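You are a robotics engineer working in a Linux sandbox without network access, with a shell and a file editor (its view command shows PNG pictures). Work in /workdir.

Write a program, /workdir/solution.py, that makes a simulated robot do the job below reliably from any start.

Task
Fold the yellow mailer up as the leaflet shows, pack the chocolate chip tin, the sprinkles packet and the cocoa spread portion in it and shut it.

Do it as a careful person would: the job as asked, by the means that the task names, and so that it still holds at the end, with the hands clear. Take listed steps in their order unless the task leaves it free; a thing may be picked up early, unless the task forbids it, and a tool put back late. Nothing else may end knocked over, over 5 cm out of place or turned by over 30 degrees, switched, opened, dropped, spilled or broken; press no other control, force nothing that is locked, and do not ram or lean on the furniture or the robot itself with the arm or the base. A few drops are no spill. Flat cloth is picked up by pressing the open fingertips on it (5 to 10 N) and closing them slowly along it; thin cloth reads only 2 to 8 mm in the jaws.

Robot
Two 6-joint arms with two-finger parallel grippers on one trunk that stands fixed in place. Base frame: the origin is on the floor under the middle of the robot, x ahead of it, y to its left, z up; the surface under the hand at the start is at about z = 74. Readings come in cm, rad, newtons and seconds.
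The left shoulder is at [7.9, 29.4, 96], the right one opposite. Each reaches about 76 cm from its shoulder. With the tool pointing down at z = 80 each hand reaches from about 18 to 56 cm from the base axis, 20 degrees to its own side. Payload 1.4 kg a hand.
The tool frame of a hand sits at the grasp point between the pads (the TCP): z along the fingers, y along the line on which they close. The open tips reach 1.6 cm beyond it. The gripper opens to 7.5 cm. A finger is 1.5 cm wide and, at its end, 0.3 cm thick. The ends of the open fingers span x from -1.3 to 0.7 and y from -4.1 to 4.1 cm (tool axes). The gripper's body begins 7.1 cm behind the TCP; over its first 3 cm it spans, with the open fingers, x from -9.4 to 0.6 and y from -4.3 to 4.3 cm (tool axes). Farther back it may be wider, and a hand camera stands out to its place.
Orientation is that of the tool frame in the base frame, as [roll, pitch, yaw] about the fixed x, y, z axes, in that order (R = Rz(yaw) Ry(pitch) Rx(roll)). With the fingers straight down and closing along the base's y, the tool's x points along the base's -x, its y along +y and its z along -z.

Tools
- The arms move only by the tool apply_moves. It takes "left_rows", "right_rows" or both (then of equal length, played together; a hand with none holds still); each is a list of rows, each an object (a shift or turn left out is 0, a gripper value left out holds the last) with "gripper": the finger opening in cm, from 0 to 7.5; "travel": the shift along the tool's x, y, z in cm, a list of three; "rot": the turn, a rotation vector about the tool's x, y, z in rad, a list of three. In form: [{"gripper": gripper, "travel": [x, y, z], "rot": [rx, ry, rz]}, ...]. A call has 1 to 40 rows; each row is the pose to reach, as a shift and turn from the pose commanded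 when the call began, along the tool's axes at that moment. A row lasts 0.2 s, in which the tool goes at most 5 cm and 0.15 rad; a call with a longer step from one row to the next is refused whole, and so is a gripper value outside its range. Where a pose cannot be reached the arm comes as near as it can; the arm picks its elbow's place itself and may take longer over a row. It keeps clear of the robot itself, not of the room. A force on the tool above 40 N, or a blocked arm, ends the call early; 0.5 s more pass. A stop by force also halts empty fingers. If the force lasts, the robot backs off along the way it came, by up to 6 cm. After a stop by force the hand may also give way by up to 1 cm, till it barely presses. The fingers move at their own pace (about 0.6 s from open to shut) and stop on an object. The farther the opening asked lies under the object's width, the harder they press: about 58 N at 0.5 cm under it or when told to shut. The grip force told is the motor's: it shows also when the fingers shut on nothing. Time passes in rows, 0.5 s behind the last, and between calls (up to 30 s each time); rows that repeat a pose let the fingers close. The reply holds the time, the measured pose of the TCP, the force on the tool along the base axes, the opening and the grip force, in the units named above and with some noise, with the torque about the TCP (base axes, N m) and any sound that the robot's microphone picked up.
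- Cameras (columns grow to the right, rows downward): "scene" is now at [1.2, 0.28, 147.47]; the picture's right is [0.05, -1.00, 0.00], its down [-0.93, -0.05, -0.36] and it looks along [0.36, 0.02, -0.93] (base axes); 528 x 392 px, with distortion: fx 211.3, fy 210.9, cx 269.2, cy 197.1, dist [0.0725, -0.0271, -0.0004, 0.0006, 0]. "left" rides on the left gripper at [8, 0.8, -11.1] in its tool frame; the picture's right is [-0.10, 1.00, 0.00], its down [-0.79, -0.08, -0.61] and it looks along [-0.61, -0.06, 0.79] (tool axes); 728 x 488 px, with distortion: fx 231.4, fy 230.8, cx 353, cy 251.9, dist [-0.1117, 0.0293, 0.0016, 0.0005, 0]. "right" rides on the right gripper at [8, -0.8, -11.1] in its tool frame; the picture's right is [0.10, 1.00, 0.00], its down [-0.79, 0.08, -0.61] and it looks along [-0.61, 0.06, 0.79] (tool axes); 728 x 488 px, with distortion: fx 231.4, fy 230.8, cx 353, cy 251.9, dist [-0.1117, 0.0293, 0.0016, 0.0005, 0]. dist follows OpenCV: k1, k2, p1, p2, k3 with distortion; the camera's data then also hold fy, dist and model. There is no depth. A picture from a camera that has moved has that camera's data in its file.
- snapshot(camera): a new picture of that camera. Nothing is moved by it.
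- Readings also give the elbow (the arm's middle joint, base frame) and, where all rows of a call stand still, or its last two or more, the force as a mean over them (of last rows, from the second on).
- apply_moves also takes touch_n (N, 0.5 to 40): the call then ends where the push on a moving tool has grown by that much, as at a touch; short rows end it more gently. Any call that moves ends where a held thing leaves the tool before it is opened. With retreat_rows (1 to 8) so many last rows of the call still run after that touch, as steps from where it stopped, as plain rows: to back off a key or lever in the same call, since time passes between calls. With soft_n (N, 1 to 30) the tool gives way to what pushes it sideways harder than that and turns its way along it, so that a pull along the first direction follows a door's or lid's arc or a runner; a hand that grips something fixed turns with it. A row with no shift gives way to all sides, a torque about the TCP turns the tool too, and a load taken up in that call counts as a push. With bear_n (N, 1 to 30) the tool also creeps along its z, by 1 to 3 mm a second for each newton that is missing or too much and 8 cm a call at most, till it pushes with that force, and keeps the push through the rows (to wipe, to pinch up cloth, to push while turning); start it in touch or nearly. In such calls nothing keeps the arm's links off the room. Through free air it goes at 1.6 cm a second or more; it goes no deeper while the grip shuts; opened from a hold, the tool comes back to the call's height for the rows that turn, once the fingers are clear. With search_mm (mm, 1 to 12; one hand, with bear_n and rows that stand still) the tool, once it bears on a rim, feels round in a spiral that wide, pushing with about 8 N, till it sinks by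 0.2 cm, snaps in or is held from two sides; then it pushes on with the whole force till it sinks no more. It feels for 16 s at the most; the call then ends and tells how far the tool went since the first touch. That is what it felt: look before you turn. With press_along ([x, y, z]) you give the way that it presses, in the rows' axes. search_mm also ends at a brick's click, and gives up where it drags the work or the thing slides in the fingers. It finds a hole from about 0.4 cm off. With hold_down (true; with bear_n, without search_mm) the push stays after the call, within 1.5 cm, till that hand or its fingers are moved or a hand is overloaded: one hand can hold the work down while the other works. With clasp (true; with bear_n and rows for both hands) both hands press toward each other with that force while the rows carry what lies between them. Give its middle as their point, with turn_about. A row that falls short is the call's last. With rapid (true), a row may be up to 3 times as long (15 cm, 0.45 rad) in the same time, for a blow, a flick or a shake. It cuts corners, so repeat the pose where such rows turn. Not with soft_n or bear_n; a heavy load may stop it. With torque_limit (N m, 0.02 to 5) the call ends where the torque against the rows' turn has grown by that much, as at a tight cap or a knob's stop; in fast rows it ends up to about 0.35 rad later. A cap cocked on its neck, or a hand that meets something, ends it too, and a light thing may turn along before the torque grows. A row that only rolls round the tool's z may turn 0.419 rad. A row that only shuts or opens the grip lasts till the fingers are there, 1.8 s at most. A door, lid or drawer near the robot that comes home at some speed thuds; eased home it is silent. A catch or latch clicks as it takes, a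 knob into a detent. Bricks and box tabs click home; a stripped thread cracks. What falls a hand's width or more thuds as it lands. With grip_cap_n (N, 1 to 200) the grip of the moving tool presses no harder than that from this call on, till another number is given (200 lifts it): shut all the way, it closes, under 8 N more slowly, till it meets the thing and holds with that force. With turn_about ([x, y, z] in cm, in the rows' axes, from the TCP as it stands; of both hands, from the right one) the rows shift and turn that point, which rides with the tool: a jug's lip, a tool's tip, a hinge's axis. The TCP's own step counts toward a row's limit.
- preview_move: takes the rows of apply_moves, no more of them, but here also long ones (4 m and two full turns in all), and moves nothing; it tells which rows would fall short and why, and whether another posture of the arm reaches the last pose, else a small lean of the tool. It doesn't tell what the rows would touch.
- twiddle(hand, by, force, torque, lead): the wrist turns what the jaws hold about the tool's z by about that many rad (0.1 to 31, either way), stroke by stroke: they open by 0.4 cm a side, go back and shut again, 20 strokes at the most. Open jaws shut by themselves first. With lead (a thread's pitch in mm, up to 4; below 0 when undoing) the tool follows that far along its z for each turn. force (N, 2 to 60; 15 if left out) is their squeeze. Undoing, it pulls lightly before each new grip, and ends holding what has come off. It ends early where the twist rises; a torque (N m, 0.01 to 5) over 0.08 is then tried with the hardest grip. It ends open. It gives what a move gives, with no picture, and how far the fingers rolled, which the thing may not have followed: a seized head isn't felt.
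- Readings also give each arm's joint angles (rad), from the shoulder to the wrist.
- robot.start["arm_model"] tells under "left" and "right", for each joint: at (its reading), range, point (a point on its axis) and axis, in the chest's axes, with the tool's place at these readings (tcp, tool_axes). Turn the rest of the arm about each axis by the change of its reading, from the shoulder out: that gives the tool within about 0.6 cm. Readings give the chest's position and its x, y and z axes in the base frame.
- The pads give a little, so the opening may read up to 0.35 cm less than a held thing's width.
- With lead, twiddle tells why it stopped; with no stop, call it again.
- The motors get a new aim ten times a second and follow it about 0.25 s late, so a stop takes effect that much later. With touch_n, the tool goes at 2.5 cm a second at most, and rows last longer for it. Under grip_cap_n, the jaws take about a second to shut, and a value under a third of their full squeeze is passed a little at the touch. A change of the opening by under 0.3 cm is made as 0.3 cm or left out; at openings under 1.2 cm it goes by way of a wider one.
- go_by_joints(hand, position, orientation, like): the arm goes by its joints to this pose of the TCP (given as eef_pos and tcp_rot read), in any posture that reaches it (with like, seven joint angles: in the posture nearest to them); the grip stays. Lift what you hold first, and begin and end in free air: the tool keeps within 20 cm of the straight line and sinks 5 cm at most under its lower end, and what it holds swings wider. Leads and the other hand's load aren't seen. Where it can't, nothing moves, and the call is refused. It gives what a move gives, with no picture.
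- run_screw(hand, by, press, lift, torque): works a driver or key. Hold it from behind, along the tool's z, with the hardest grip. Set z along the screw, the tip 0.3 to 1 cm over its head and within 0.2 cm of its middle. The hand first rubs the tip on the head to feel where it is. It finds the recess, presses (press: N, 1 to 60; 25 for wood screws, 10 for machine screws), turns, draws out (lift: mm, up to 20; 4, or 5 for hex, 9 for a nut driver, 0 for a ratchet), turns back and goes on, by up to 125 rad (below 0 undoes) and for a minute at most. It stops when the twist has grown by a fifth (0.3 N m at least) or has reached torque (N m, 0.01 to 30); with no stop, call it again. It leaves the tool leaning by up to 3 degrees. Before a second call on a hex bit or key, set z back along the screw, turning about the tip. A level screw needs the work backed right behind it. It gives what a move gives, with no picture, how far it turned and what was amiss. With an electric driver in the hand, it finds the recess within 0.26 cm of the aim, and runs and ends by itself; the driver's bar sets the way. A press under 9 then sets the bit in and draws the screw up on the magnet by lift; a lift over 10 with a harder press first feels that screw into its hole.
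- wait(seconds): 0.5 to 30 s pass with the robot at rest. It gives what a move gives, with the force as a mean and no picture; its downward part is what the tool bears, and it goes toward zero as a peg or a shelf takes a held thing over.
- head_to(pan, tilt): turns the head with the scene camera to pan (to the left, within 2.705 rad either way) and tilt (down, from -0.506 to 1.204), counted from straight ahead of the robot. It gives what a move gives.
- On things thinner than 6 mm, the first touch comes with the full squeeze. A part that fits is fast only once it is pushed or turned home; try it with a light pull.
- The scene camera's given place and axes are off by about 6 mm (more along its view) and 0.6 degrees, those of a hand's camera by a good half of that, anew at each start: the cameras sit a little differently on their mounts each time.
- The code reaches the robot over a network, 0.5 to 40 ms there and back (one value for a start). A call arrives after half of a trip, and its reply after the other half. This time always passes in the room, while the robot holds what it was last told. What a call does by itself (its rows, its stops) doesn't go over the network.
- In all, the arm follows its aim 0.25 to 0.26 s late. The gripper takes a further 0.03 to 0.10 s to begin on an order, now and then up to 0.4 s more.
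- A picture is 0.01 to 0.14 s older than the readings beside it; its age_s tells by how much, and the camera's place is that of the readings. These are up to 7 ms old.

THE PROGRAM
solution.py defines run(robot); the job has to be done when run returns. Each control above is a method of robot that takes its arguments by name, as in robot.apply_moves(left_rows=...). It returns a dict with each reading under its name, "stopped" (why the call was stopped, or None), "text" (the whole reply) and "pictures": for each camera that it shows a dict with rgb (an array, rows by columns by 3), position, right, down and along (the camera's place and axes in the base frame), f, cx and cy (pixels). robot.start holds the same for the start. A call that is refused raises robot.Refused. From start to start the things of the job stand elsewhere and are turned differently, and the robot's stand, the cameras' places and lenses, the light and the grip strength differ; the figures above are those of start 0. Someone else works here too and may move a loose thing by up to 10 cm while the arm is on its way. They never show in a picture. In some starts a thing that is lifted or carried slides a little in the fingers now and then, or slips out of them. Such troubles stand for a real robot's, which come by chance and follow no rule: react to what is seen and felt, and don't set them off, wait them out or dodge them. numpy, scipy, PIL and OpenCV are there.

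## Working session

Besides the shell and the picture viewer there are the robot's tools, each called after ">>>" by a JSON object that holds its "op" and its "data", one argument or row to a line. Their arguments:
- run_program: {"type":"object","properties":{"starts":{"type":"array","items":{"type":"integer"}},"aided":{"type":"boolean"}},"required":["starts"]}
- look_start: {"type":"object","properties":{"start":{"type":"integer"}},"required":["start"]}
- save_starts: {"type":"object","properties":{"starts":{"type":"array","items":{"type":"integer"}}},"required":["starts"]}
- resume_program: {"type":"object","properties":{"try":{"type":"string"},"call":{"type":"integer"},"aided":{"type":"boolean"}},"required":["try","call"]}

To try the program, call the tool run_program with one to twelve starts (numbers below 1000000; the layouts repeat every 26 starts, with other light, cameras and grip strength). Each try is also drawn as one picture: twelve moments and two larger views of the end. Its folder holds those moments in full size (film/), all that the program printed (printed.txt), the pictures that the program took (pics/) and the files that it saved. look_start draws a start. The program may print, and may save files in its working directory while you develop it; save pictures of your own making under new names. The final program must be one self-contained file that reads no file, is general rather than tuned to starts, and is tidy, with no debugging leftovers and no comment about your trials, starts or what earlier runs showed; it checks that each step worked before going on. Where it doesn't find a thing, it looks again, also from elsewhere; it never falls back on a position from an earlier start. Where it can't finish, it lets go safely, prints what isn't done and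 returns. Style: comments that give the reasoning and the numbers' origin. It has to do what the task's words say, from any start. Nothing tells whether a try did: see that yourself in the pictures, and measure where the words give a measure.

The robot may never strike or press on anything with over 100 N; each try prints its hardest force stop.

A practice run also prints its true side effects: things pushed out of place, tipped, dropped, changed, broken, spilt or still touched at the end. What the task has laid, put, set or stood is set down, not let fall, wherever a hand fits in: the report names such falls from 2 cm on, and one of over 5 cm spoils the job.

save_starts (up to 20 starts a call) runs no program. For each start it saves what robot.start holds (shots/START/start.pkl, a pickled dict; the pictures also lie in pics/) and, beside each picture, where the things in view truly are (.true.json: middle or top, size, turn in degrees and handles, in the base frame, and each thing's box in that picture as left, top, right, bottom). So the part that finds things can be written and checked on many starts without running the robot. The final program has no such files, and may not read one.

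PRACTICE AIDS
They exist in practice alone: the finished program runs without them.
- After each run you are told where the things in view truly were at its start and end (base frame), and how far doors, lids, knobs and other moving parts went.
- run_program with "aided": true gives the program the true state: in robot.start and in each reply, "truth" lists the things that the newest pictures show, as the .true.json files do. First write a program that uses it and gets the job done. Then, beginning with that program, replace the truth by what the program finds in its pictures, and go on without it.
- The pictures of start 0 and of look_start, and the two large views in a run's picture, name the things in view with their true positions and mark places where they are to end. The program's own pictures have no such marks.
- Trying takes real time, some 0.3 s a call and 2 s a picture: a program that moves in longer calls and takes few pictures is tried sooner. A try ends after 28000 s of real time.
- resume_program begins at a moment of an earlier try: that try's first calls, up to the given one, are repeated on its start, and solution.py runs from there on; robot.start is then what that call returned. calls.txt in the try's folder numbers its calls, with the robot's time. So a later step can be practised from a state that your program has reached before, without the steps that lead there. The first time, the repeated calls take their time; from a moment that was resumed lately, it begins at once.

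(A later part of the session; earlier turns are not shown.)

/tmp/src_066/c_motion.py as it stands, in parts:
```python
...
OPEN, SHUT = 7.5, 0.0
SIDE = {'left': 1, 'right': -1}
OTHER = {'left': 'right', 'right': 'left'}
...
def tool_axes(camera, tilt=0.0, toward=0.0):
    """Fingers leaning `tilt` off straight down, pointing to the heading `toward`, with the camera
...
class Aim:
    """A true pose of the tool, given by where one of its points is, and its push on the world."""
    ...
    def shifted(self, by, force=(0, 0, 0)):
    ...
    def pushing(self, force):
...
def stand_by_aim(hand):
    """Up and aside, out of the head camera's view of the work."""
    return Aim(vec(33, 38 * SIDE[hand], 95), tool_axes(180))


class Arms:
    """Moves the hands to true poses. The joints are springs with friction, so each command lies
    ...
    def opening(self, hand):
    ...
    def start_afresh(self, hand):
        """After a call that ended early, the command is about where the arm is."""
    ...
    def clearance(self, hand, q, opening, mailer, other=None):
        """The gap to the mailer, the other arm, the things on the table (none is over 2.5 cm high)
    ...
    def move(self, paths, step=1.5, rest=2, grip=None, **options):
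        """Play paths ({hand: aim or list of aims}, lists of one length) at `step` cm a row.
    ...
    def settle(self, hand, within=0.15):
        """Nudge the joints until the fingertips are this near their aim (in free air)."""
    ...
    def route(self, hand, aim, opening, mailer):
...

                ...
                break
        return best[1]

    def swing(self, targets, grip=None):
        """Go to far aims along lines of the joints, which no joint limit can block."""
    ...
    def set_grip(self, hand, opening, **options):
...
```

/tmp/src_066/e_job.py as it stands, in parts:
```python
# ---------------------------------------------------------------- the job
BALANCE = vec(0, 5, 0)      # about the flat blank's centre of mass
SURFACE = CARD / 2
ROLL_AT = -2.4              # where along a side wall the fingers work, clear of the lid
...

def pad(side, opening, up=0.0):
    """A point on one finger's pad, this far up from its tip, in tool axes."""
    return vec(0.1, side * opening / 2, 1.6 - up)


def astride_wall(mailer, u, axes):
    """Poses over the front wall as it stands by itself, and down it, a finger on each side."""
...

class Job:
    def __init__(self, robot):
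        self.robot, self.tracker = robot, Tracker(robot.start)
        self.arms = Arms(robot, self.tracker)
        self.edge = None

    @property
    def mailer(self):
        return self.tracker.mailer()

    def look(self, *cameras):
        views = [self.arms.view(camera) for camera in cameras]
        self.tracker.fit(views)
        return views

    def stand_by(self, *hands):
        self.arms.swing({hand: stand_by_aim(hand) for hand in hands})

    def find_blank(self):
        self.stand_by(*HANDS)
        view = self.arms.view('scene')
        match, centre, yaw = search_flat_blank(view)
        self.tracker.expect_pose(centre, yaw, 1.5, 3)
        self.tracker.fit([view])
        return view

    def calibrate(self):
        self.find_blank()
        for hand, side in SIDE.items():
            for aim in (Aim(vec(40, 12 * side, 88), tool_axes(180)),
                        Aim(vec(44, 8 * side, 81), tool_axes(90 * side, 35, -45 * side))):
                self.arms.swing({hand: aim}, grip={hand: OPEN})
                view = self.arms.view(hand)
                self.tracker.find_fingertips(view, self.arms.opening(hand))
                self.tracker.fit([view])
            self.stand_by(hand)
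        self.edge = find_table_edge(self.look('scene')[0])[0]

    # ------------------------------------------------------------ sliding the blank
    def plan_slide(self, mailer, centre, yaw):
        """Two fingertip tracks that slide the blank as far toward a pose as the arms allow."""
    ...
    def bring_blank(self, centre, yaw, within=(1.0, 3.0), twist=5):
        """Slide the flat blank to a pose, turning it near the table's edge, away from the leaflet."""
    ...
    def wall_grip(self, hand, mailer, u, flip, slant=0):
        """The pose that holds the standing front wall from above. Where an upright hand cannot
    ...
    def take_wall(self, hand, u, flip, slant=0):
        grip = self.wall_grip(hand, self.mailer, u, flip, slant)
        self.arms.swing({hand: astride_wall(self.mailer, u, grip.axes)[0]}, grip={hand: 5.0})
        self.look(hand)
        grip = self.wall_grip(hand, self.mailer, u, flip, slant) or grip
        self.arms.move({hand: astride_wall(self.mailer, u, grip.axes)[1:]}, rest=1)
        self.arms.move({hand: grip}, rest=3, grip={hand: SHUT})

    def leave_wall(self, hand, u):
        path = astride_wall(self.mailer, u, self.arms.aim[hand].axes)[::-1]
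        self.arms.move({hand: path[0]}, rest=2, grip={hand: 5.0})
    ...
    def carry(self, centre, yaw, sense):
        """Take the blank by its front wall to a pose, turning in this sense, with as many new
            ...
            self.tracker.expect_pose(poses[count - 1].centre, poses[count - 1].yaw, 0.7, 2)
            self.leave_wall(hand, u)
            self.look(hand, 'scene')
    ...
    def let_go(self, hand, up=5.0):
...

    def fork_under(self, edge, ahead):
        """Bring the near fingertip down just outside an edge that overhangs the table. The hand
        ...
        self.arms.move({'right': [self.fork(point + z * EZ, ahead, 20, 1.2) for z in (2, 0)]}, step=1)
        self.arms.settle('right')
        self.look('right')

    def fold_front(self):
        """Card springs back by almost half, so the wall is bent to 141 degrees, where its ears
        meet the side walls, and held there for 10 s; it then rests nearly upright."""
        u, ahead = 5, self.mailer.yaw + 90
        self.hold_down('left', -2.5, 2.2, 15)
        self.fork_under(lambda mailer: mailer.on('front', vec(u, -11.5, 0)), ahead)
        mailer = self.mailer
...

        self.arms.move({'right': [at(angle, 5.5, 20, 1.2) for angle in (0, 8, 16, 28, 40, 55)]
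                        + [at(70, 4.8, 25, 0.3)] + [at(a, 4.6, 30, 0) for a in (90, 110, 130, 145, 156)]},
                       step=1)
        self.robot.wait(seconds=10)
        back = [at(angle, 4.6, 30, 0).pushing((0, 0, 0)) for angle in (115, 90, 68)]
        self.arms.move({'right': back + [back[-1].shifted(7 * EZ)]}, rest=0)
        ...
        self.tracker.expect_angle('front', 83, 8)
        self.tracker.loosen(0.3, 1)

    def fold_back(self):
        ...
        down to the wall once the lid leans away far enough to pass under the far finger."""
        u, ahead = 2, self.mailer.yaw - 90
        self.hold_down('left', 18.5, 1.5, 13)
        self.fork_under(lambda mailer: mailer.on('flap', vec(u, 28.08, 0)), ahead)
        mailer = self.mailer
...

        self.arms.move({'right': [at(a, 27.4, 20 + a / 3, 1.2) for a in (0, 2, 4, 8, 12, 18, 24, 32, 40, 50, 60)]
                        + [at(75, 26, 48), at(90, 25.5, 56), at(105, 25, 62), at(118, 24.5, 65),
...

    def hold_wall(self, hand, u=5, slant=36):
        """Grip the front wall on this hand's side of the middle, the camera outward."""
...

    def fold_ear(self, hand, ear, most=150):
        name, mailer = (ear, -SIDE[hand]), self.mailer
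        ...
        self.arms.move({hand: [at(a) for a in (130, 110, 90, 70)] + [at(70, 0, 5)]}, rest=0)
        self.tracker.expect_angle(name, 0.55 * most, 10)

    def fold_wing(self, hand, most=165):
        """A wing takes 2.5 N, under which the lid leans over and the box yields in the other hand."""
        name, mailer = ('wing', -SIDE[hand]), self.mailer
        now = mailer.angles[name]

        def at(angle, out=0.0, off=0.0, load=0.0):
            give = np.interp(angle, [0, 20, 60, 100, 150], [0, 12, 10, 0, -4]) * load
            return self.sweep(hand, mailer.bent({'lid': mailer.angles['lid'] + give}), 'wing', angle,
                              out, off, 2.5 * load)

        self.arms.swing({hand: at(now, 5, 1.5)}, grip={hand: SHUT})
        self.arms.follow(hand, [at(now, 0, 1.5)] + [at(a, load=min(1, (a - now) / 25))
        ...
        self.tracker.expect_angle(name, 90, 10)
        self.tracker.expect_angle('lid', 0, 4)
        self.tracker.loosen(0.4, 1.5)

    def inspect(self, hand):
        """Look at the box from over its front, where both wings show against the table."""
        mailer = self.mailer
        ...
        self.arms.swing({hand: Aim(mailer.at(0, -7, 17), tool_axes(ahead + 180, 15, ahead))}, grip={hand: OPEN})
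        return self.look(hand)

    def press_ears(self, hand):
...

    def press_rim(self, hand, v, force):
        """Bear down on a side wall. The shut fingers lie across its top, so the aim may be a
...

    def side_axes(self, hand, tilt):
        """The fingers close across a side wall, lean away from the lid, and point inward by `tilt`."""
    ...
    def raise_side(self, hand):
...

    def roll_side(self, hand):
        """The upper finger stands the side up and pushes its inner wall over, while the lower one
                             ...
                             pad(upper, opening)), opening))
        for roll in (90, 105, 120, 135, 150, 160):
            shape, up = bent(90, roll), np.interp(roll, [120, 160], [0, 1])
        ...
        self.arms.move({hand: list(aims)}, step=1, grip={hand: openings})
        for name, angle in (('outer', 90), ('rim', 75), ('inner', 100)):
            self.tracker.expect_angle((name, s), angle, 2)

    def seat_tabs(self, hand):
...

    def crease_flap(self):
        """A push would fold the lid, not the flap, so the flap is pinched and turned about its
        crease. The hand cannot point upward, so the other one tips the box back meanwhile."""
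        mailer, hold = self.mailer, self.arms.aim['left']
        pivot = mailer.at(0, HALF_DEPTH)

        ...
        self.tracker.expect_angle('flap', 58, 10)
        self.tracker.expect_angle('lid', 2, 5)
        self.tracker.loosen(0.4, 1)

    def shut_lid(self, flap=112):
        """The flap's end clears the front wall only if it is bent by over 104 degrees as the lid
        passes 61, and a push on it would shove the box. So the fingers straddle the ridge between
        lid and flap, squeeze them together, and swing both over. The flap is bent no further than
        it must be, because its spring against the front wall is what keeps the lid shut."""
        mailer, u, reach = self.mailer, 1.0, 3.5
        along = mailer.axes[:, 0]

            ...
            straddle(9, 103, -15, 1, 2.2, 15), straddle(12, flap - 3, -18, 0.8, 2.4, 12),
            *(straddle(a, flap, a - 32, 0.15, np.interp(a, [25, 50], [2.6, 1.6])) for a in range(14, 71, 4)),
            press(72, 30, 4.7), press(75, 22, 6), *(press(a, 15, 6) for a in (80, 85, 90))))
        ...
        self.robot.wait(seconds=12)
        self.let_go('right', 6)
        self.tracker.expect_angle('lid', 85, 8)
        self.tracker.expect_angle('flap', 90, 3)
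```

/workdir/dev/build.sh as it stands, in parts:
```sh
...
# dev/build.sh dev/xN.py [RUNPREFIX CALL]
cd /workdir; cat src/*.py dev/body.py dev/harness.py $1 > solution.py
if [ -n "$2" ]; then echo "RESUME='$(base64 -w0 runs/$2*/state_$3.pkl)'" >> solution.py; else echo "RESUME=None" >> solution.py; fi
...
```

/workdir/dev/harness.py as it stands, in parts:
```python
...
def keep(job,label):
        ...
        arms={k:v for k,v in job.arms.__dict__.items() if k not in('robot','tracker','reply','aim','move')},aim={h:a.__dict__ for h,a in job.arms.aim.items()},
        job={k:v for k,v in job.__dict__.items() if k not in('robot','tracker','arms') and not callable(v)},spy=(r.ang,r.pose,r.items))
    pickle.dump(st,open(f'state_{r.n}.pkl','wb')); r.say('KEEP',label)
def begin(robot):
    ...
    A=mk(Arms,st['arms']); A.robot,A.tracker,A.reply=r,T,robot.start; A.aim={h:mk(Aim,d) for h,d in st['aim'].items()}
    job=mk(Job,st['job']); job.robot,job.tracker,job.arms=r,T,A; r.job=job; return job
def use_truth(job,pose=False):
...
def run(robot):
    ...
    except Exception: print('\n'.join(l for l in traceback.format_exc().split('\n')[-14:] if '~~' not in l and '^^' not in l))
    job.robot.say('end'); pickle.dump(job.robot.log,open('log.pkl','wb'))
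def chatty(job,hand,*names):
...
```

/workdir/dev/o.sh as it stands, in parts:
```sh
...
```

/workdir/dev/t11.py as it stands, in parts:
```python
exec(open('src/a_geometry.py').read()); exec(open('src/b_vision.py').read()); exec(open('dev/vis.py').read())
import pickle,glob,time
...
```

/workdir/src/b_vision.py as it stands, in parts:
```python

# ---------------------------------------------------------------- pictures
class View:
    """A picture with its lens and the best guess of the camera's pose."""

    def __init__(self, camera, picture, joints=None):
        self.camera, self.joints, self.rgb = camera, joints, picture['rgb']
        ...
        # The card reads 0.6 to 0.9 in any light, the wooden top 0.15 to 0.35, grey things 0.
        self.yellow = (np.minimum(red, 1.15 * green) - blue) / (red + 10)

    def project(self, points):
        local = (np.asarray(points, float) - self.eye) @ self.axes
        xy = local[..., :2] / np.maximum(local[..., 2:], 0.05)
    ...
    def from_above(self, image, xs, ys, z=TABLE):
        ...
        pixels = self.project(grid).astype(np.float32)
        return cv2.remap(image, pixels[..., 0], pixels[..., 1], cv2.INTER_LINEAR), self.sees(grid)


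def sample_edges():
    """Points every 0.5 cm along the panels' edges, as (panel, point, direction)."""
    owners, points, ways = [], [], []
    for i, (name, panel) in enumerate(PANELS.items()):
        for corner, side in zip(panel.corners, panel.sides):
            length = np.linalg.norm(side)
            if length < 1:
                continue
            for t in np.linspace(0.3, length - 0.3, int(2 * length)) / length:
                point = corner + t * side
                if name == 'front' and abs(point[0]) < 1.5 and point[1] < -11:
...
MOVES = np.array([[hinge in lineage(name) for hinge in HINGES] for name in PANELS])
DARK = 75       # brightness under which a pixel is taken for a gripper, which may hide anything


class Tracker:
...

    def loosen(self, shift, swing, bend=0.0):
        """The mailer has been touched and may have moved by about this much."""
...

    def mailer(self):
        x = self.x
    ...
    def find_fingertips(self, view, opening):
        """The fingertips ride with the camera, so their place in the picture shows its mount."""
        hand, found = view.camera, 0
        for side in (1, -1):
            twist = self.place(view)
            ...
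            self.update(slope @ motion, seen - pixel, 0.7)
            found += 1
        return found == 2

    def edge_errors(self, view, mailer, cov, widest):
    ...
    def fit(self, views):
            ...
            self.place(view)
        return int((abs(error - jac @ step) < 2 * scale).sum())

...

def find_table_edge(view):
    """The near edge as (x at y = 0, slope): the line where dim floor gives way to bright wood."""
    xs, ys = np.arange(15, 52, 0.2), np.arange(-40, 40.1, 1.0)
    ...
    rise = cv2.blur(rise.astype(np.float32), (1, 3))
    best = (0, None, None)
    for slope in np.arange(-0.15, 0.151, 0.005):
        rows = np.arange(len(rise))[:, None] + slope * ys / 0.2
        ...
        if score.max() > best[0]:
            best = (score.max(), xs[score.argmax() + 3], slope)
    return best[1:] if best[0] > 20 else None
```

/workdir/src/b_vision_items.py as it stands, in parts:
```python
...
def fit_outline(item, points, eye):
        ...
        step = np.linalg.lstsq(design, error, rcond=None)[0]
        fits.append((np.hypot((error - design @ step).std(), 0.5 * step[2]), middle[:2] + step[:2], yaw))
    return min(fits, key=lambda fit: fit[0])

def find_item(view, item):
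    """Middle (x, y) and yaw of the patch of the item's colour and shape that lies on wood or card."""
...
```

```bash
cd /workdir && python3 - <<'E'
s=open('src/b_vision.py').read()
s=s.replace('''        self.yellow = (np.minimum(red, 1.15 * green) - blue) / (red + 10)
''','''        self.yellow = (np.minimum(red, 1.15 * green) - blue) / (red + 10)
        # +1 for card, -1 for anything else, 0 where a gripper may hide it.
        self.card = np.clip((self.yellow - 0.45) * 10, -np.float32(self.light > DARK), 1)
''')
s=s.replace('''DARK = 75       # brightness under which a pixel is taken for a gripper, which may hide anything
''','')
s=s.replace('''# ---------------------------------------------------------------- pictures
''','''# ---------------------------------------------------------------- pictures
DARK = 75       # brightness under which a pixel is taken for a gripper


''')
s=s.replace('''self.sees(grid)

''','''self.sees(grid)

    def agreement(self, mailer):
        """Square centimetres of card within the mailer's outline, less those of anything else."""
        mask = np.zeros(self.size[::-1], np.uint8)
        for name, panel in PANELS.items():
            # The lens bends straight edges, so each is drawn in four pieces.
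            points = panel.corners[:, None] + panel.sides[:, None] * np.arange(4)[:, None] / 4
            pixels = self.project(mailer.on(name, points.reshape(-1, 3))).clip(-2000, 3000)
            cv2.fillPoly(mask, [np.round(pixels * 8).astype(np.int32)], 1, shift=3)
        return self.card[mask > 0].sum() * (np.linalg.norm(mailer.centre - self.eye) / self.focal[0]) ** 2

''',1)
i=s.index("    def loosen("); j=s.index("    def mailer(self):")
s=s[:i]+'''    def loosen(self, shift, swing, hinges):
        """The mailer has been touched. It may have moved by about this much, and a folded crease
        stays wherever it is left within some 10 degrees."""
        self.cov[[0, 1, 5], [0, 1, 5]] += vec(shift, shift, np.radians(swing)) ** 2
        for index in (6 + HINGES.index(name) for name in hinges):
            self.cov[index, index] += np.radians(5 if self.x[index] > 0.3 else 1) ** 2

'''+s[j:]
i=s.index("        return int((abs(error - jac @ step)"); j=s.index("def find_table_edge")
s=s[:i]+'''
    def survey(self, views, hinges):
        """Edges are found only near where they are expected. So after the fit each of these creases
        is also tried at every other angle, and if one suits the pictures better, it is fitted anew."""
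        def agreement(shape):
            return sum(view.agreement(shape) for view in views)

        before, found = (self.x.copy(), self.cov.copy()), {}
        self.fit(views)
        mailer = self.mailer()
        for name in hinges:
            # Another angle has to explain 4 square cm more, and more still the farther off it is.
            score, angle = max((agreement(mailer.bent({name: a})) - 0.03 * abs(a - mailer.angles[name]), a)
                               for a in range(0, 121, 8))
            if score > agreement(mailer) + 4:
                found[name] = angle
                mailer = mailer.bent(found)
        if found:
            self.x, self.cov = before
            for name, angle in found.items():
                self.expect_angle(name, angle, 6)
            self.fit(views)


def search_mailer(view, mailer, yaws):
    """The mailer moved to where it covers most card, by trying every place at these yaws; and
    that match, which is 1 if it covers nothing else."""
    cell = 0.5
    xs, ys = np.arange(-10, 115, cell), np.arange(-75, 75, cell)
    card, seen = view.from_above(view.card, xs, ys)
    half, best = int(32 / cell), (None, -1)
    for yaw in yaws:
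        shape, turned = np.zeros((2 * half + 1, 2 * half + 1), np.float32), mailer.moved(mailer.centre, yaw)
        for name in PANELS:
            rays = turned.outline(name) - view.eye
            corners = view.eye + rays * (TABLE - view.eye[2]) / rays[:, 2:] - mailer.centre
            cv2.fillConvexPoly(shape, np.round((corners[:, 1::-1] / cell + half) * 16).astype(np.int32), 1, shift=4)
        match = cv2.matchTemplate(card * seen, shape, cv2.TM_CCORR) / shape.sum()
        i, j = np.unravel_index(match.argmax(), match.shape)
        if match[i, j] > best[1]:
            best = (mailer.moved((xs[i + half], ys[j + half]), yaw), match[i, j])
    return best


'''+s[j:]
s=s.replace('''    """The near edge as (x at y = 0, slope): the line''','''    """The near edge's x straight ahead: the line''').replace("    best = (0, None, None)\n    for slope","    best = (20, None)\n    for slope").replace("best = (score.max(), xs[score.argmax() + 3], slope)","best = (score.max(), xs[score.argmax() + 3])").replace("    return best[1:] if best[0] > 20 else None","    return best[1]")
s=s.replace("        hand, found = view.camera, 0\n","        hand = view.camera\n").replace("            found += 1\n        return found == 2\n","")
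open('src/b_vision.py','w').write(s)

s=open('src/b_vision_items.py').read()
i=s.index("def find_item")
s=s[:i]+'''def patches(view, item):
    """Outlines, at the height of its top, of the item's colour where it lies on wood or card."""
    cell, top = 0.15, TABLE + item.height
    xs, ys = np.arange(22, 82, cell), np.arange(-65, 65, cell)
    colour, seen = view.from_above(against_wood(view), xs, ys, top)
    ground = (abs(colour[..., 0]) < 0.25) & (colour[..., 1] < 0.07) & (colour[..., 2] > -1.6)
    mask = (seen & ((colour > item.low) & (colour < item.high)).all(2)).astype(np.uint8)
    # Closing fills the print on the item; opening removes the coloured fringes of other things.
    for operation, size in ((cv2.MORPH_CLOSE, 9), (cv2.MORPH_OPEN, 7)):
        mask = cv2.morphologyEx(mask, operation, cv2.getStructuringElement(cv2.MORPH_ELLIPSE, (size, size)))
    for contour in cv2.findContours(mask, cv2.RETR_EXTERNAL, cv2.CHAIN_APPROX_NONE)[0]:
        hull = cv2.convexHull(contour)[:, 0]
        around = contour[:, 0] + 1.2 / cell * unit(contour[:, 0] - hull.mean(0))
        if 8 < cv2.contourArea(hull) * cell ** 2 < 60 and view.read(1.0 * ground, around).mean() > 0.45:
            yield np.c_[xs[hull[:, 1]], ys[hull[:, 0]], [top] * len(hull)]


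def find_item(view, item):
    """Middle and yaw of the patch that has the item's shape to within 3 mm, if there is one."""
    fits = [fit_outline(item, outline, view.eye) for outline in patches(view, item)]
    best = min(fits, key=lambda fit: fit[0], default=(1,))
    return best[1:] if best[0] < 0.3 else None
'''
s=s.replace("middle[:2] + step[:2], yaw))","vec(*(middle + step)[:2], TABLE), yaw))")
open('src/b_vision_items.py','w').write(s)

s=open('src/c_motion.py').read()
s=s.replace("vec(33, 38 * SIDE[hand], 95)","vec(31, 42 * SIDE[hand], 96)")
open('src/c_motion.py','w').write(s)

s=open('src/e_job.py').read()
i=s.index("class Job:"); j=s.index("    # ------------------------------------------------------------ sliding the blank")
s=s[:i]+'''class Job:
    def __init__(self, robot):
        self.robot, self.tracker = robot, Tracker(robot.start)
        self.arms = Arms(robot, self.tracker)
        self.edge = None                # x of the table's near edge
        self.free = list(HINGES)        # the creases that are not locked yet
        self.views = []                 # the newest pictures of the whole table
        self.wall_held_at = {}

    # ------------------------------------------------------------ looking and recovering
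    @property
    def mailer(self):
        return self.tracker.mailer()

    def angle(self, name):
        return self.mailer.angles[name]

    def glance(self, *cameras):
        """Look at a mailer that has not been touched since the last look."""
        self.tracker.fit([self.arms.view(camera) for camera in cameras])

    def look(self, *cameras):
        self.tracker.loosen(0.4, 1.5, self.free)
        self.glance(*cameras)

    def stand_by(self, *hands):
        self.arms.swing({hand: stand_by_aim(hand) for hand in hands}, grip=dict.fromkeys(hands, OPEN))

    def locate(self, swing=40):
        """Find the mailer anywhere on the table, turned by up to `swing`, and its creases' angles."""
        self.stand_by(*HANDS)
        self.views = [self.arms.view(camera) for camera in ('scene', *HANDS)]
        scene, mailer = self.views[0], self.mailer
        found, _ = search_mailer(scene, mailer, mailer.yaw + np.arange(-swing, swing + 1, 4))
        found, match = search_mailer(scene, found, found.yaw + np.arange(-4, 5, 2))
        if match < 0.3:
            raise Failed('the mailer is not in view')
        if scene.agreement(found) > scene.agreement(mailer) + 25:
            self.tracker.expect_pose(found.centre, found.yaw, 1.5, 3)
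        self.tracker.loosen(0.6, 2, self.free)
        return self.views

    def take_stock(self):
        self.tracker.survey(self.locate(), self.free)

    def calibrate(self):
        """Pictures of the flat blank from two postures of each hand tell the arms' errors."""
        self.tracker.expect_pose(Tracker.MIDDLE, 0, 1.5, 3)
        self.tracker.fit(self.locate(180)[:1])
        for hand, side in SIDE.items():
            for aim in (Aim(vec(40, 12 * side, 88), tool_axes(180)),
                        Aim(vec(44, 8 * side, 81), tool_axes(90 * side, 35, -45 * side))):
                self.arms.swing({hand: aim})
                view = self.arms.view(hand)
                self.tracker.find_fingertips(view, self.arms.opening(hand))
                self.tracker.fit([view])
            self.stand_by(hand)
        self.tracker.fit(self.locate(180))
        self.edge = find_table_edge(self.views[0])

    def back_off(self):
        """Let go, and draw each hand back along its fingers and up."""
        for hand in HANDS:
            self.arms.start_afresh(hand)
            here = self.arms.aim[hand]
            try:
                self.arms.set_grip(hand, min(OPEN, self.arms.opening(hand) + 3), grip_cap_n=FIRM)
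                self.arms.move({hand: here.shifted(3 * EZ - 3 * here.axes[:, 2])})
            except (Failed, self.robot.Refused):
                self.arms.start_afresh(hand)

    def achieve(self, act, done, tries=4):
        """Act and look, until it is seen to be done."""
        trouble = 'it did not work'
        for _ in range(tries):
            if done():
                return
            try:
                act()
            except (Failed, self.robot.Refused) as error:
                trouble = error
                self.back_off()
            self.take_stock()
        if not done():
            raise Failed(trouble)

    # ------------------------------------------------------------ handling the items
    def item_place(self, item):
        """Middle and yaw from the newest pictures. Where these do not show it, each hand in turn
        goes out over the table, which also uncovers what it hid."""
        def views():
            yield from self.views
            for hand, side in SIDE.items():
                self.arms.swing({hand: Aim(vec(48, 28 * side, 100), tool_axes(180, 15))})
                yield self.arms.view(hand)
                self.arms.swing({hand: Aim(vec(24, 22 * side, 100), tool_axes(180))})
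                yield self.arms.view('scene')
                self.stand_by(hand)

        for view in views():
            found = find_item(view, item)
            if found and found[0][0] > self.edge - 2:
                return found
        raise Failed(f'the {item.name} is not in view')

    def ease(self, hand, aim):
        """How much room the joints have for a grasp and over it; 0 if the hand would hit something."""
        over = aim.shifted(3.5 * EZ)
        q, _ = self.tracker.joints_for(hand, over.p, over.axes)
        room = self.arms.room(hand, [aim, aim.shifted(HOVER * EZ)])
        return min(room, 0.4) if room > 0.06 and self.arms.clearance(hand, q, OPEN, self.mailer) > 1 else 0

    def best_grasp(self, item, place, yaw, to_pack):
        """Hand, tilt, heading and width of the easiest grasp, or None. Only one kind of grasp
        fits into the box: across the item's width, leaning away from the lid."""
        ways = [(90, item.width), (270, item.width)]
        if item.round:
            ways = [(a, item.width) for a in range(0, 360, 20)]
        elif not to_pack:
            ways += [(0, item.length), (180, item.length)]
        hand, options = 'left' if place[1] > 0 else 'right', []
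        for tilt in [PACK_TILT] if to_pack else [PACK_TILT, 15, 0, 45]:
            for way, width in ways:
                ease = self.ease(hand, grasp(place, tilt, yaw + way))
                if ease:
                    options.append((ease - 0.004 * abs(tilt - PACK_TILT) - 0.15 * width
                                    - 0.0003 * abs(wrap(yaw + way)), hand, tilt, yaw + way, width))
        return max(options)[1:] if options else None

    def pick_up(self, item, to_pack):
        """Hover until the hand's camera shows the item under the fingers, then take it gently."""
        place, yaw = self.item_place(item)
        for _ in range(4):
            choice = self.best_grasp(item, place, yaw, to_pack)
            if not choice:
                raise Failed(f'the {item.name} is out of reach')
            hand, tilt, toward, width = choice
            self.arms.swing({hand: grasp(place + HOVER * EZ, tilt, toward)}, grip={hand: OPEN})
            # Glare may blind the hand's camera; the grip's width below then has to tell.
            seen, seen_yaw = find_item(self.arms.view(hand), item) or (place, yaw)
            off, twist = np.linalg.norm(seen - place), wrap(2 * (seen_yaw - yaw)) / 2
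            place, yaw, toward = seen, seen_yaw, toward + twist
            if off < 1.5 and abs(twist) < 12:
                break
        self.arms.move({hand: [grasp(place + z * EZ, tilt, toward) for z in (3, 0)]}, step=1)
        self.arms.settle(hand, 0.25)
        self.arms.set_grip(hand, SHUT, grip_cap_n=GENTLE)
        self.arms.set_grip(hand, SHUT)
        if abs(self.arms.opening(hand) - width) > 0.6:
            raise Failed(f'the fingers missed the {item.name}')
        self.arms.move({hand: self.arms.aim[hand].shifted(CARRY * EZ)}, rest=0)
        return hand, tilt, yaw - toward

    def set_down(self, hand, aim, height):
        """Lower the held item until it bears, open the fingers by a little, and rise again."""
        self.arms.move({hand: aim.shifted(0.8 * EZ)}, step=1)
        self.arms.settle(hand, 0.2)
        self.arms.move({hand: aim.pushing(-1.5 * EZ)}, step=0.4)
        self.arms.set_grip(hand, min(OPEN, self.arms.opening(hand) + 0.9))
        self.arms.move({hand: aim.shifted(height * EZ)}, rest=0, grip_cap_n=FIRM)

    def is_parked(self, item):
        """Out of the way of the swinging blank and the hands, and where it can be taken to pack."""
        place, yaw = self.item_place(item)
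        return (abs(place[1]) > PARK - 2.5 and self.mailer.distance(place[None])[0] > 3.5
                and self.best_grasp(item, place, yaw, True))

    def free_spots(self, item):
        """Bare wood on the item's side of the table, the roomiest first."""
        place, _ = self.item_place(item)
        xs, ys = np.arange(20, 70), np.sign(place[1]) * np.arange(25, 56)
        colour, _ = self.views[0].from_above(against_wood(self.views[0]), xs, ys)
        grid = np.stack(np.meshgrid(xs, ys, [TABLE], indexing='ij'), -1)[:, :, 0]
        bare = (abs(colour) < (0.08, 0.12, 0.6)).all(2) | (np.linalg.norm(grid - place, axis=2) < 5.5)
        room = cv2.distanceTransform(np.uint8(bare & (grid[..., 0] > self.edge)), cv2.DIST_L2, 5)
        score = np.minimum(room, 8) - 0.05 * abs(grid[..., 0] - 46) - 1.2 * abs(abs(grid[..., 1]) - PARK)
        score[(abs(grid[..., 0] - 47) > 13) | (abs(grid[..., 1]) < PARK - 1)] = -np.inf
        return grid.reshape(-1, 3)[np.argsort(-score.ravel())[:40]]

    def park(self, item):
        spots = self.free_spots(item)
        hand, tilt, yaw = self.pick_up(item, False)
        aims = (grasp(spot, tilt, toward) for spot in spots for toward in vec(15, 45, -15, 75) * SIDE[hand]
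                if self.ease(hand, grasp(spot, tilt, toward)) and self.best_grasp(item, spot, yaw + toward, True))
        aim = next(aims, self.arms.aim[hand].shifted(-CARRY * EZ))
        self.arms.swing({hand: aim.shifted(CARRY * EZ)})
        self.set_down(hand, aim, HOVER)

    def is_packed(self, item):
        """Seen on the box's floor, clear of where the wings come down."""
        mailer = self.mailer
        return any((abs((outline - mailer.centre) @ mailer.axes)[:, :2] < (8.8, 6.5)).all()
                   for outline in patches(self.views[0], item))

    def pack(self, item):
        """The items lie in a row. At the ends the fingers point a little outward, so that their
        thick upper part clears the side wall."""
        if not self.best_grasp(item, *self.item_place(item), True):
            self.park(item)
            self.take_stock()
        hand, _, _ = self.pick_up(item, True)
        mailer = self.mailer
        ahead = mailer.yaw + 90
        aim = Aim(mailer.at(5.3 * item.slot, -0.3, GRASP_HEIGHT + 0.2 * abs(item.slot)),
                  turn(heading(ahead), -8 * item.slot) @ tool_axes(ahead + 180, PACK_TILT, ahead), GRASP)
        beside = mailer.at(-19 * SIDE[hand], -2)
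        self.arms.swing({hand: grasp(beside + CARRY * EZ, PACK_TILT, ahead)})
        self.arms.move({hand: [grasp(beside + 7.5 * EZ, PACK_TILT, ahead), aim.shifted(7.5 * EZ)]}, step=2)
        self.set_down(hand, aim, 8)

'''+s[j:]
s=s.replace('''

def pad(side''','''GENTLE, FIRM = 9, 200       # limits of the grip: for the light items, and none
GRASP, GRASP_HEIGHT = vec(-0.2, 0, 0.8), 1.5    # this point of the pads so high: tips 0.4 over the table
PACK_TILT = 30              # at this lean the hand passes between the lid and the front wall
HOVER, CARRY = 5.0, 3.5     # heights for a last look at an item, and for carrying it over the others
PARK = 41                   # this far to the side, an item is clear of the blank and the hands


def grasp(place, tilt, toward):
    return Aim(place + GRASP_HEIGHT * EZ, tool_axes(toward + 180, tilt, toward), GRASP)


def pad(side''',1)
s=s.replace("            self.find_blank()\n        raise Failed('the blank would","            self.tracker.fit(self.locate(180)[:1])\n        raise Failed('the blank would")
# wall grips
s=s.replace('''        grip = self.wall_grip(hand, self.mailer, u, flip, slant)
        self.arms.swing(''','''        grip = self.wall_grip(hand, self.mailer, u, flip, slant)
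        if not grip:
            raise Failed('the front wall is out of reach')
        self.wall_held_at[hand] = u
        self.arms.swing(''')
s=s.replace('''    def leave_wall(self, hand, u):
        path = astride_wall(self.mailer, u, self''','''    def leave_wall(self, hand):
        path = astride_wall(self.mailer, self.wall_held_at[hand], self''').replace("self.leave_wall(hand, u)","self.leave_wall(hand)")
s=s.replace('''        self.arms.settle('right')
        self.look('right')''','''        self.arms.settle('right')
        self.glance('right')''')
s=s.replace('''        u, ahead = 5, self.mailer.yaw + 90
''','''        if self.angle('front') < 25:
            self.bring_blank(vec(self.edge + 9.3, 0, 0), -90)
        u, ahead = 5, self.mailer.yaw + 90
''')
s=s.replace('''        self.arms.move({'right': [at(angle, 5.5, 20, 1.2) for angle in (0, 8, 16, 28, 40, 55)]
                        + [at(70, 4.8, 25, 0.3)] + [at(a, 4.6, 30, 0) for a in (90, 110, 130, 145, 156)]},
                       step=1)''','''        steps = ([(a, 5.5, 20, 1.2) for a in (0, 8, 16, 28, 40, 55)] + [(70, 4.8, 25, 0.3)]
                 + [(a, 4.6, 30, 0) for a in (90, 110, 130, 145, 156)])
        self.arms.move({'right': [at(*step) for step in steps if step[0] > mailer.angles['front'] - 8]}, step=1)''')
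s=s.replace('''        u, ahead = 2, self.mailer.yaw - 90
''','''        self.carry(vec(51.5, 4, 0), 90, -1)
        u, ahead = 2, self.mailer.yaw - 90
''')
i=s.index("        self.arms.move({'right': [at(a, 27.4"); j=s.index("        self.robot.wait(seconds=10)\n        back = at(120")
s=s[:i]+'''        steps = ([(a, 27.4, 17 + 0.4 * a, 1.2) for a in (0, 2, 4, 8, 12, 18, 24, 32, 40, 50, 60)]
                 + [(75, 26, 48), (90, 25.5, 56), (105, 25, 62), (118, 24.5, 65), (125, 20, 65),
                    (132, 14, 60), (138, 10.5, 52), (147, 10.5, 48), (159, 10.5, 45)])
        self.arms.move({'right': [at(*step) for step in steps if step[0] > mailer.angles['back'] - 4]}, step=1.2)
'''+s[j:]
i=s.index("    def fork_under"); j=s.index("    def fold_front")
s=s[:i]+'''    def fork_under(self, edge, ahead, tilt):
        """Bring the near fingertip down just outside an edge that overhangs the table. The hand
        leans as far as the robot's plate allows at the nearest table."""
        self.arms.swing({'right': self.fork(edge(self.mailer) + 7 * EZ, ahead, tilt, 1.2)},
                        grip={'right': OPEN})
        self.look('right')
        point = edge(self.mailer) - 0.5 * heading(ahead)
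        self.arms.move({'right': [self.fork(point + z * EZ, ahead, tilt, 1.2) for z in (2, 0)]}, step=1)
        self.arms.settle('right')
        self.glance('right')

'''+s[j:]
s=s.replace("vec(u, -11.5, 0)), ahead)","vec(u, -11.5, 0)), ahead, 20)").replace("vec(u, 28.08, 0)), ahead)","vec(u, 28.08, 0)), ahead, 14)")
s=s.replace("        self.tracker.loosen(0.3, 1)\n","").replace("        self.tracker.loosen(0.4, 1.5)\n","").replace("        self.tracker.loosen(0.4, 1)\n","")
s=s.replace('''    def hold_wall(self''','''    def face_front(self):
        self.carry(vec(max(42, self.edge + 5), 0, 0), -90, 1)

    def faces_front(self):
        return abs(wrap(self.mailer.yaw + 90)) < 6

    def hold_wall(self''')
s=s.replace("def fold_ear(self, hand, ear, most=150):","def fold_ear(self, hand, ear, most):")
s=s.replace('''        self.tracker.expect_angle(name, 0.55 * most, 10)
''','''        self.tracker.expect_angle(name, 0.55 * most, 10)
        self.look(hand)

    def loose_ears(self, hand, least=72):
        return [ear for ear in ('front ear', 'back ear') if self.angle((ear, -SIDE[hand])) < least]

    def fold_ears(self, hand):
        self.hold_wall(OTHER[hand])
        for ear in self.loose_ears(hand):
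            self.fold_ear(hand, ear, 150)
        self.stand_by(hand)
        self.leave_wall(OTHER[hand])
''')
s=s.replace('''the box yields in the other hand."""
''','''the box yields in the other hand."""
        self.hold_wall(OTHER[hand], 2, 46)
''')
s=s.replace('''        self.tracker.expect_angle('lid', 0, 4)
''','''        self.tracker.expect_angle('lid', 0, 4)
        self.stand_by(hand)
        self.leave_wall(OTHER[hand])
        self.inspect(OTHER[hand])
''').replace("        return self.look(hand)\n","        self.look(hand)\n")
i=s.index("    def press_rim"); j=s.index("    def side_axes"); s=s[:i]+s[j:]
s=s.replace('''    def roll_side(self, hand):''','''    def crease_side(self, hand):
        """Stand the side up once, so that it stays off the table while the box is not held."""
        s, mailer = -SIDE[hand], self.mailer
        path = [Aim(mailer.bent({('outer', s): a}).on(('inner', s), vec(s * 20.2, ROLL_AT, -gap)),
                    self.side_axes(hand, 50))
                for a, gap in ((20, 1.5), (30, 0.8), (45, 0.5), (60, 0.4), (75, 0.3), (88, 0.3))]
        self.arms.move({hand: path + path[::-1]}, step=1)
        self.tracker.expect_angle(('outer', s), 33, 8)

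    def roll_side(self, hand):''')
s=s.replace('''        for roll in (90, 105, 120, 135, 150, 160):''','''        if mailer.angles['rim', s] + mailer.angles['inner', s] > 30:
            # A side that has been rolled before is bent already, and is met from beside.
            path = [(path[-1][0].shifted(out * s * mailer.axes[:, 0]), 6.2) for out in (10, 0)]
            self.arms.swing({hand: path[0][0]}, grip={hand: 6.2})
        for roll in (90, 105, 120, 135, 150, 160):''')
s=s.replace('''        for name, angle in (('outer', 90), ('rim', 75), ('inner', 100)):
            self.tracker.expect_angle((name, s), angle, 2)
''','''        for name in SIDE_CREASES:
            self.tracker.expect_angle((name, s), 50, 12)        # where they spring back to
''')
s=s.replace('''    def crease_flap(self):''','''    def lock_side(self, hand):
        s = -SIDE[hand]
        self.look(OTHER[hand])
        self.roll_side(hand)
        if self.seat_tabs(hand):
            locked = [(name, s) for name in (*SIDE_CREASES, 'front ear', 'back ear')] + ['front', 'back']
            self.free = [name for name in self.free if name not in locked]
            for name in locked:
                self.tracker.expect_angle(name, 90, 1)
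        else:
            self.arms.set_grip(hand, OPEN)
        self.let_go(hand, 7)
        self.stand_by(hand)

    def is_locked(self, hand):
        return ('outer', -SIDE[hand]) not in self.free

    def make_left_side(self):
        self.hold_wall('right')
        if self.angle(('rim', -1)) < 20:
            self.raise_side('left')
            self.crease_side('left')
        self.leave_wall('right')
        self.look('right')
        self.press_ears('right')
        self.lock_side('left')
        self.let_go('right')

    def make_right_side(self):
        """Pressing on its ears has opened them again, so they are folded once more."""
        self.hold_wall('left')
        if self.angle(('rim', 1)) < 20:
            for ear in ('front ear', 'back ear'):
                self.fold_ear('right', ear, 158)
            self.raise_side('right')
        self.lock_side('right')
        self.leave_wall('left')

    def crease_flap(self):''')
s=s.replace('''tips the box back meanwhile."""
''','''tips the box back meanwhile."""
        self.hold_wall('left', 5, 46)
''').replace('''        self.tracker.expect_angle('lid', 2, 5)

    def shut_lid''','''        self.tracker.expect_angle('lid', 2, 5)
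        self.stand_by('right')
        self.leave_wall('left')

    def shut_lid''')
s=s.replace("BALANCE = vec(","SIDE_CREASES = ('outer', 'rim', 'inner')\nBALANCE = vec(")
s=s.replace('''keeps the lid shut."""
''','''keeps the lid shut."""
        self.look_from_beside()
''').replace("straddle(a, flap, a - 32, 0.15,","straddle(a, flap, a - 32, 0.3,")
s=s.replace('''        self.tracker.expect_angle('lid', 85, 8)
        self.tracker.expect_angle('flap', 90, 3)
''','''        self.tracker.expect_angle('lid', 88, 3)
        self.tracker.expect_angle('flap', 90, 3)
        self.look_from_beside()
''').replace("        self.let_go('right', 6)\n        self.tracker.expect_angle('lid', 88","        self.let_go('right', 12)\n        self.tracker.expect_angle('lid', 88")
s=s.replace('''    def shut_lid(''','''    def look_from_beside(self):
        """From low beside the box, the lid and the flap stand out against the room."""
        mailer = self.mailer
        self.arms.swing({'right': Aim(mailer.at(20, 0, 15), tool_axes(mailer.yaw, 45, mailer.yaw + 180))},
                        grip={'right': OPEN})
        self.tracker.loosen(0.6, 2, self.free)
        self.tracker.survey([self.arms.view('right'), self.arms.view('scene')], self.free)

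    def shut_lid(''')
s+='''
    def plan(self):
        """The leaflet's steps in order, as (words, action, check)."""
        def both(words, act, done, *args):
            return words, partial(act, *args), partial(done, *args)

        def beyond(name, angle):
            return lambda: self.angle(name) > angle

        return [
            ('find the blank and the table', self.calibrate, lambda: self.edge),
            *(both(f'put the {item.name} aside', self.park, self.is_parked, item) for item in ITEMS),
            ('fold the front wall up', self.fold_front, beyond('front', 74)),
            ('fold the back wall up', self.fold_back, beyond('back', 70)),
            ('turn the front to the robot', self.face_front, self.faces_front),
            *(both(f'fold the {hand} ears in', self.fold_ears, lambda hand: not self.loose_ears(hand), hand)
              for hand in HANDS[::-1]),
            ('roll and lock the left side', self.make_left_side, partial(self.is_locked, 'left')),
            ('roll and lock the right side', self.make_right_side, partial(self.is_locked, 'right')),
            *(both(f'pack the {item.name}', self.pack, self.is_packed, item) for item in ITEMS),
            *((f'fold the {hand} wing in', partial(self.fold_wing, hand), beyond(('wing', -SIDE[hand]), 86))
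              for hand in HANDS),
            ('crease the flap', self.crease_flap, beyond('flap', 42)),
            ('shut the lid', self.shut_lid, beyond('lid', 84))]


def run(robot):
    job = Job(robot)
    steps = job.plan()
    for index, (_, act, done) in enumerate(steps):
        try:
            job.achieve(act, done)
        except (Failed, robot.Refused) as trouble:
            job.back_off()
            print(f'Stopped: {trouble}. Not done:', '; '.join(step[0] for step in steps[index:]))
            return
'''
open('src/e_job.py','w').write(s)

s=open('dev/harness.py').read()
s=s.replace("if k not in('robot','tracker','arms') and not callable(v)}","if k not in('robot','tracker','arms','views') and not callable(v)}").replace("job.robot,job.tracker,job.arms=r,T,A;","job.robot,job.tracker,job.arms,job.views=r,T,A,[];")
s+='''def diff(job):
    r,m=job.robot,job.mailer
    e=' '.join(f"{sn(k)}={v:.0f}"+(f"/{m.angles[k]:.0f}" if abs(v-m.angles[k])>2.5 else '')+('' if k in r.fresh else '?') for k,v in r.ang.items() if max(abs(v),abs(m.angles[k]))>4 and (k in job.free or abs(v-90)>9))
    return f"({r.pose[0][0]},{r.pose[0][1]}){r.pose[1]:.0f}"+(f" tilt{r.pose[2]}" if r.pose[2] else '')+f" e{np.linalg.norm(m.centre[:2]-r.pose[0][:2]):.1f}/{wrap(m.yaw-r.pose[1]):.0f} {e}"
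def itemsay(job,name):
    r=job.robot; t=r.items.get(name)
    if not t: return ''
    l=(np.array(t['centre'])-r.pose[0])@turn(EZ,r.pose[1])
    return f" in{l.round(1)} {wrap(t['yaw']-r.pose[1]):.0f} t{t['tilt']}" if abs(l[0])<10 and abs(l[1])<7 else f" at{t['centre']} {t['yaw']} t{t['tilt']}"
def full(job,upto=99,tries=2):
    global WATCH; WATCH=False
    r=job.robot; steps=job.plan(); first=getattr(job,'stage',0)
    if first: job.take_stock()
    for i,(words,act,done) in list(enumerate(steps))[first:upto]:
        def act2():
            act2.n+=1
            if act2.n>1: print(f'   AGAIN #{r.n}',words,diff(job),*[itemsay(job,it.name) for it in ITEMS if it.name in words])
            try: act()
            except (Failed,r.Refused) as e: print(f'   TROUBLE #{r.n}',words,str(e)[:150],[f.name for f in traceback.extract_tb(e.__traceback__)][1:-1]); raise
        act2.n=0
        try: job.achieve(act2,done,tries)
        finally: print(f"{i} #{r.n} t{r.last['t']:.0f}",words.replace('the ',''),diff(job),*[itemsay(job,it.name) for it in ITEMS if it.name in words or 'shut' in words])
        job.stage=i+1; keep(job,None)
'''
s=s.replace("pickle.dump(st,open(f'state_{r.n}.pkl','wb')); r.say('KEEP',label)","pickle.dump(st,open(f'state_{r.n}.pkl','wb')); label and r.say('KEEP',label)")
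s=s.replace("    job.robot.say('end'); pickle.dump","    pickle.dump")
open('dev/harness.py','w').write(s)
E
cat > dev/xf.py <<'E'
def trial(job): full(job)
E
sh dev/build.sh dev/xf.py; python3 -m pyflakes solution.py 2>/dev/null | head
```

```text
(no output)
```

>>> {"op": "run_program", "data": {
  "starts": [14],
  "aided": true
}}

```text
start 14: the program ran to its end; ended at 0 s after 0 calls; force stops 0; side effects: none; picture: runs/067_start14/film.png
truly, at the start (base frame, cm): yellow mailer middle [41.3, 7.1, 74.1], turned -93.0 degrees; chocolate chip tin middle [46.7, -20.6, 75.1], turned -16.0 degrees; yellow mailer inside top [41.7, 7.0, 74.2], turned -93.0 degrees; sprinkles packet middle [63.5, -26.5, 75.0], turned 45.0 degrees; cocoa spread portion middle [65.9, 34.0, 74.9], turned 125.0 degrees; yellow mailer left front ear middle [33.4, 19.2, 74.1], turned to -0.0 degrees (shut 90.0, open 0.0); yellow mailer left outer wall middle [41.9, 19.6, 74.1], turned to -0.0 degrees (shut 90.0, open 0.0); yellow mailer left wall top middle [42.0, 22.9, 74.1], turned to 0.0 degrees (shut 90.0, open 0.0); yellow mailer left inner wall middle [42.2, 26.1, 74.1], turned to 0.0 degrees (shut 90.0, open 0.0); yellow mailer front wall middle [32.8, 7.4, 74.1], turned to 0.0 degrees (shut 90.0, open 0.0); yellow mailer right front ear middle [32.4, -4.4, 74.1], turned to -0.0 degrees (shut 90.0, open 0.0); yellow mailer right inner wall middle [40.5, -11.9, 74.1], turned to 0.0 degrees (shut 90.0, open 0.0); yellow mailer right wall top middle [40.6, -8.8, 74.1], turned to 0.0 degrees (shut 90.0, open 0.0); yellow mailer right outer wall middle [40.8, -5.5, 74.1], turned to -0.0 degrees (shut 90.0, open 0.0); yellow mailer left back ear middle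 [50.3, 18.5, 74.1], turned to 0.0 degrees (shut 90.0, open 0.0); yellow mailer back wall middle [49.9, 6.7, 74.1], turned to -0.0 degrees (shut 90.0, open 0.0)
truly, at the end (base frame, cm): yellow mailer middle [41.3, 7.1, 74.1], turned -93.0 degrees; chocolate chip tin middle [46.7, -20.6, 75.1], turned -16.0 degrees; yellow mailer inside top [41.7, 7.0, 74.2], turned -93.0 degrees; sprinkles packet middle [63.5, -26.5, 75.0], turned 45.0 degrees; cocoa spread portion middle [65.9, 34.0, 74.9], turned 125.0 degrees; yellow mailer left front ear middle [33.4, 19.2, 74.1], turned to -0.0 degrees (shut 90.0, open 0.0); yellow mailer left outer wall middle [41.9, 19.6, 74.1], turned to -0.0 degrees (shut 90.0, open 0.0); yellow mailer left wall top middle [42.0, 22.9, 74.1], turned to 0.0 degrees (shut 90.0, open 0.0); yellow mailer left inner wall middle [42.2, 26.1, 74.1], turned to 0.0 degrees (shut 90.0, open 0.0); yellow mailer front wall middle [32.8, 7.4, 74.1], turned to 0.0 degrees (shut 90.0, open 0.0); yellow mailer right front ear middle [32.4, -4.4, 74.1], turned to -0.0 degrees (shut 90.0, open 0.0); yellow mailer right inner wall middle [40.5, -11.9, 74.1], turned to 0.0 degrees (shut 90.0, open 0.0); yellow mailer right wall top middle [40.6, -8.8, 74.1], turned to 0.0 degrees (shut 90.0, open 0.0); yellow mailer right outer wall middle [40.8, -5.5, 74.1], turned to -0.0 degrees (shut 90.0, open 0.0); yellow mailer left back ear middle [50.3, 18.5, 74.1], turned to 0.0 degrees (shut 90.0, open 0.0); yellow mailer back wall middle [49.9, 6.7, 74.1], turned to -0.0 degrees (shut 90.0, open 0.0)
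truly, parts that move: yellow mailer left front ear turns from 90 (shut) to 0 (open) degrees: -0 at the start, -0 to -0 on the way, -0 at the end; yellow mailer left outer wall turns from 90 (shut) to 0 (open) degrees: -0 at the start, -0 to -0 on the way, -0 at the end; yellow mailer left wall top turns from 90 (shut) to 0 (open) degrees: 0 at the start, 0 to 0 on the way, 0 at the end; yellow mailer left inner wall turns from 90 (shut) to 0 (open) degrees: 0 at the start, 0 to 0 on the way, 0 at the end; yellow mailer front wall turns from 90 (shut) to 0 (open) degrees: 0 at the start, 0 to 0 on the way, 0 at the end; yellow mailer right front ear turns from 90 (shut) to 0 (open) degrees: -0 at the start, -0 to -0 on the way, -0 at the end; yellow mailer right inner wall turns from 90 (shut) to 0 (open) degrees: 0 at the start, 0 to 0 on the way, 0 at the end; yellow mailer right wall top turns from 90 (shut) to 0 (open) degrees: 0 at the start, 0 to 0 on the way, 0 at the end
```

```bash
cd /workdir; sh dev/o.sh | cut -c1-260
```

```text
== runs/067_start14
  File "solution.py", line 1682, in plan
    return [
           ^
    ...<13 lines>...
        ('shut the lid', self.shut_lid, beyond('lid', 84))]
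  File "solution.py", line 1684, in <genexpr>
    *(both(f'put the {item.name} aside', self.park, self.is_parked, item) for item in ITEMS),
  File "solution.py", line 1677, in both
    return words, partial(act, *args), partial(done, *args)
NameError: name 'partial' is not defined
```

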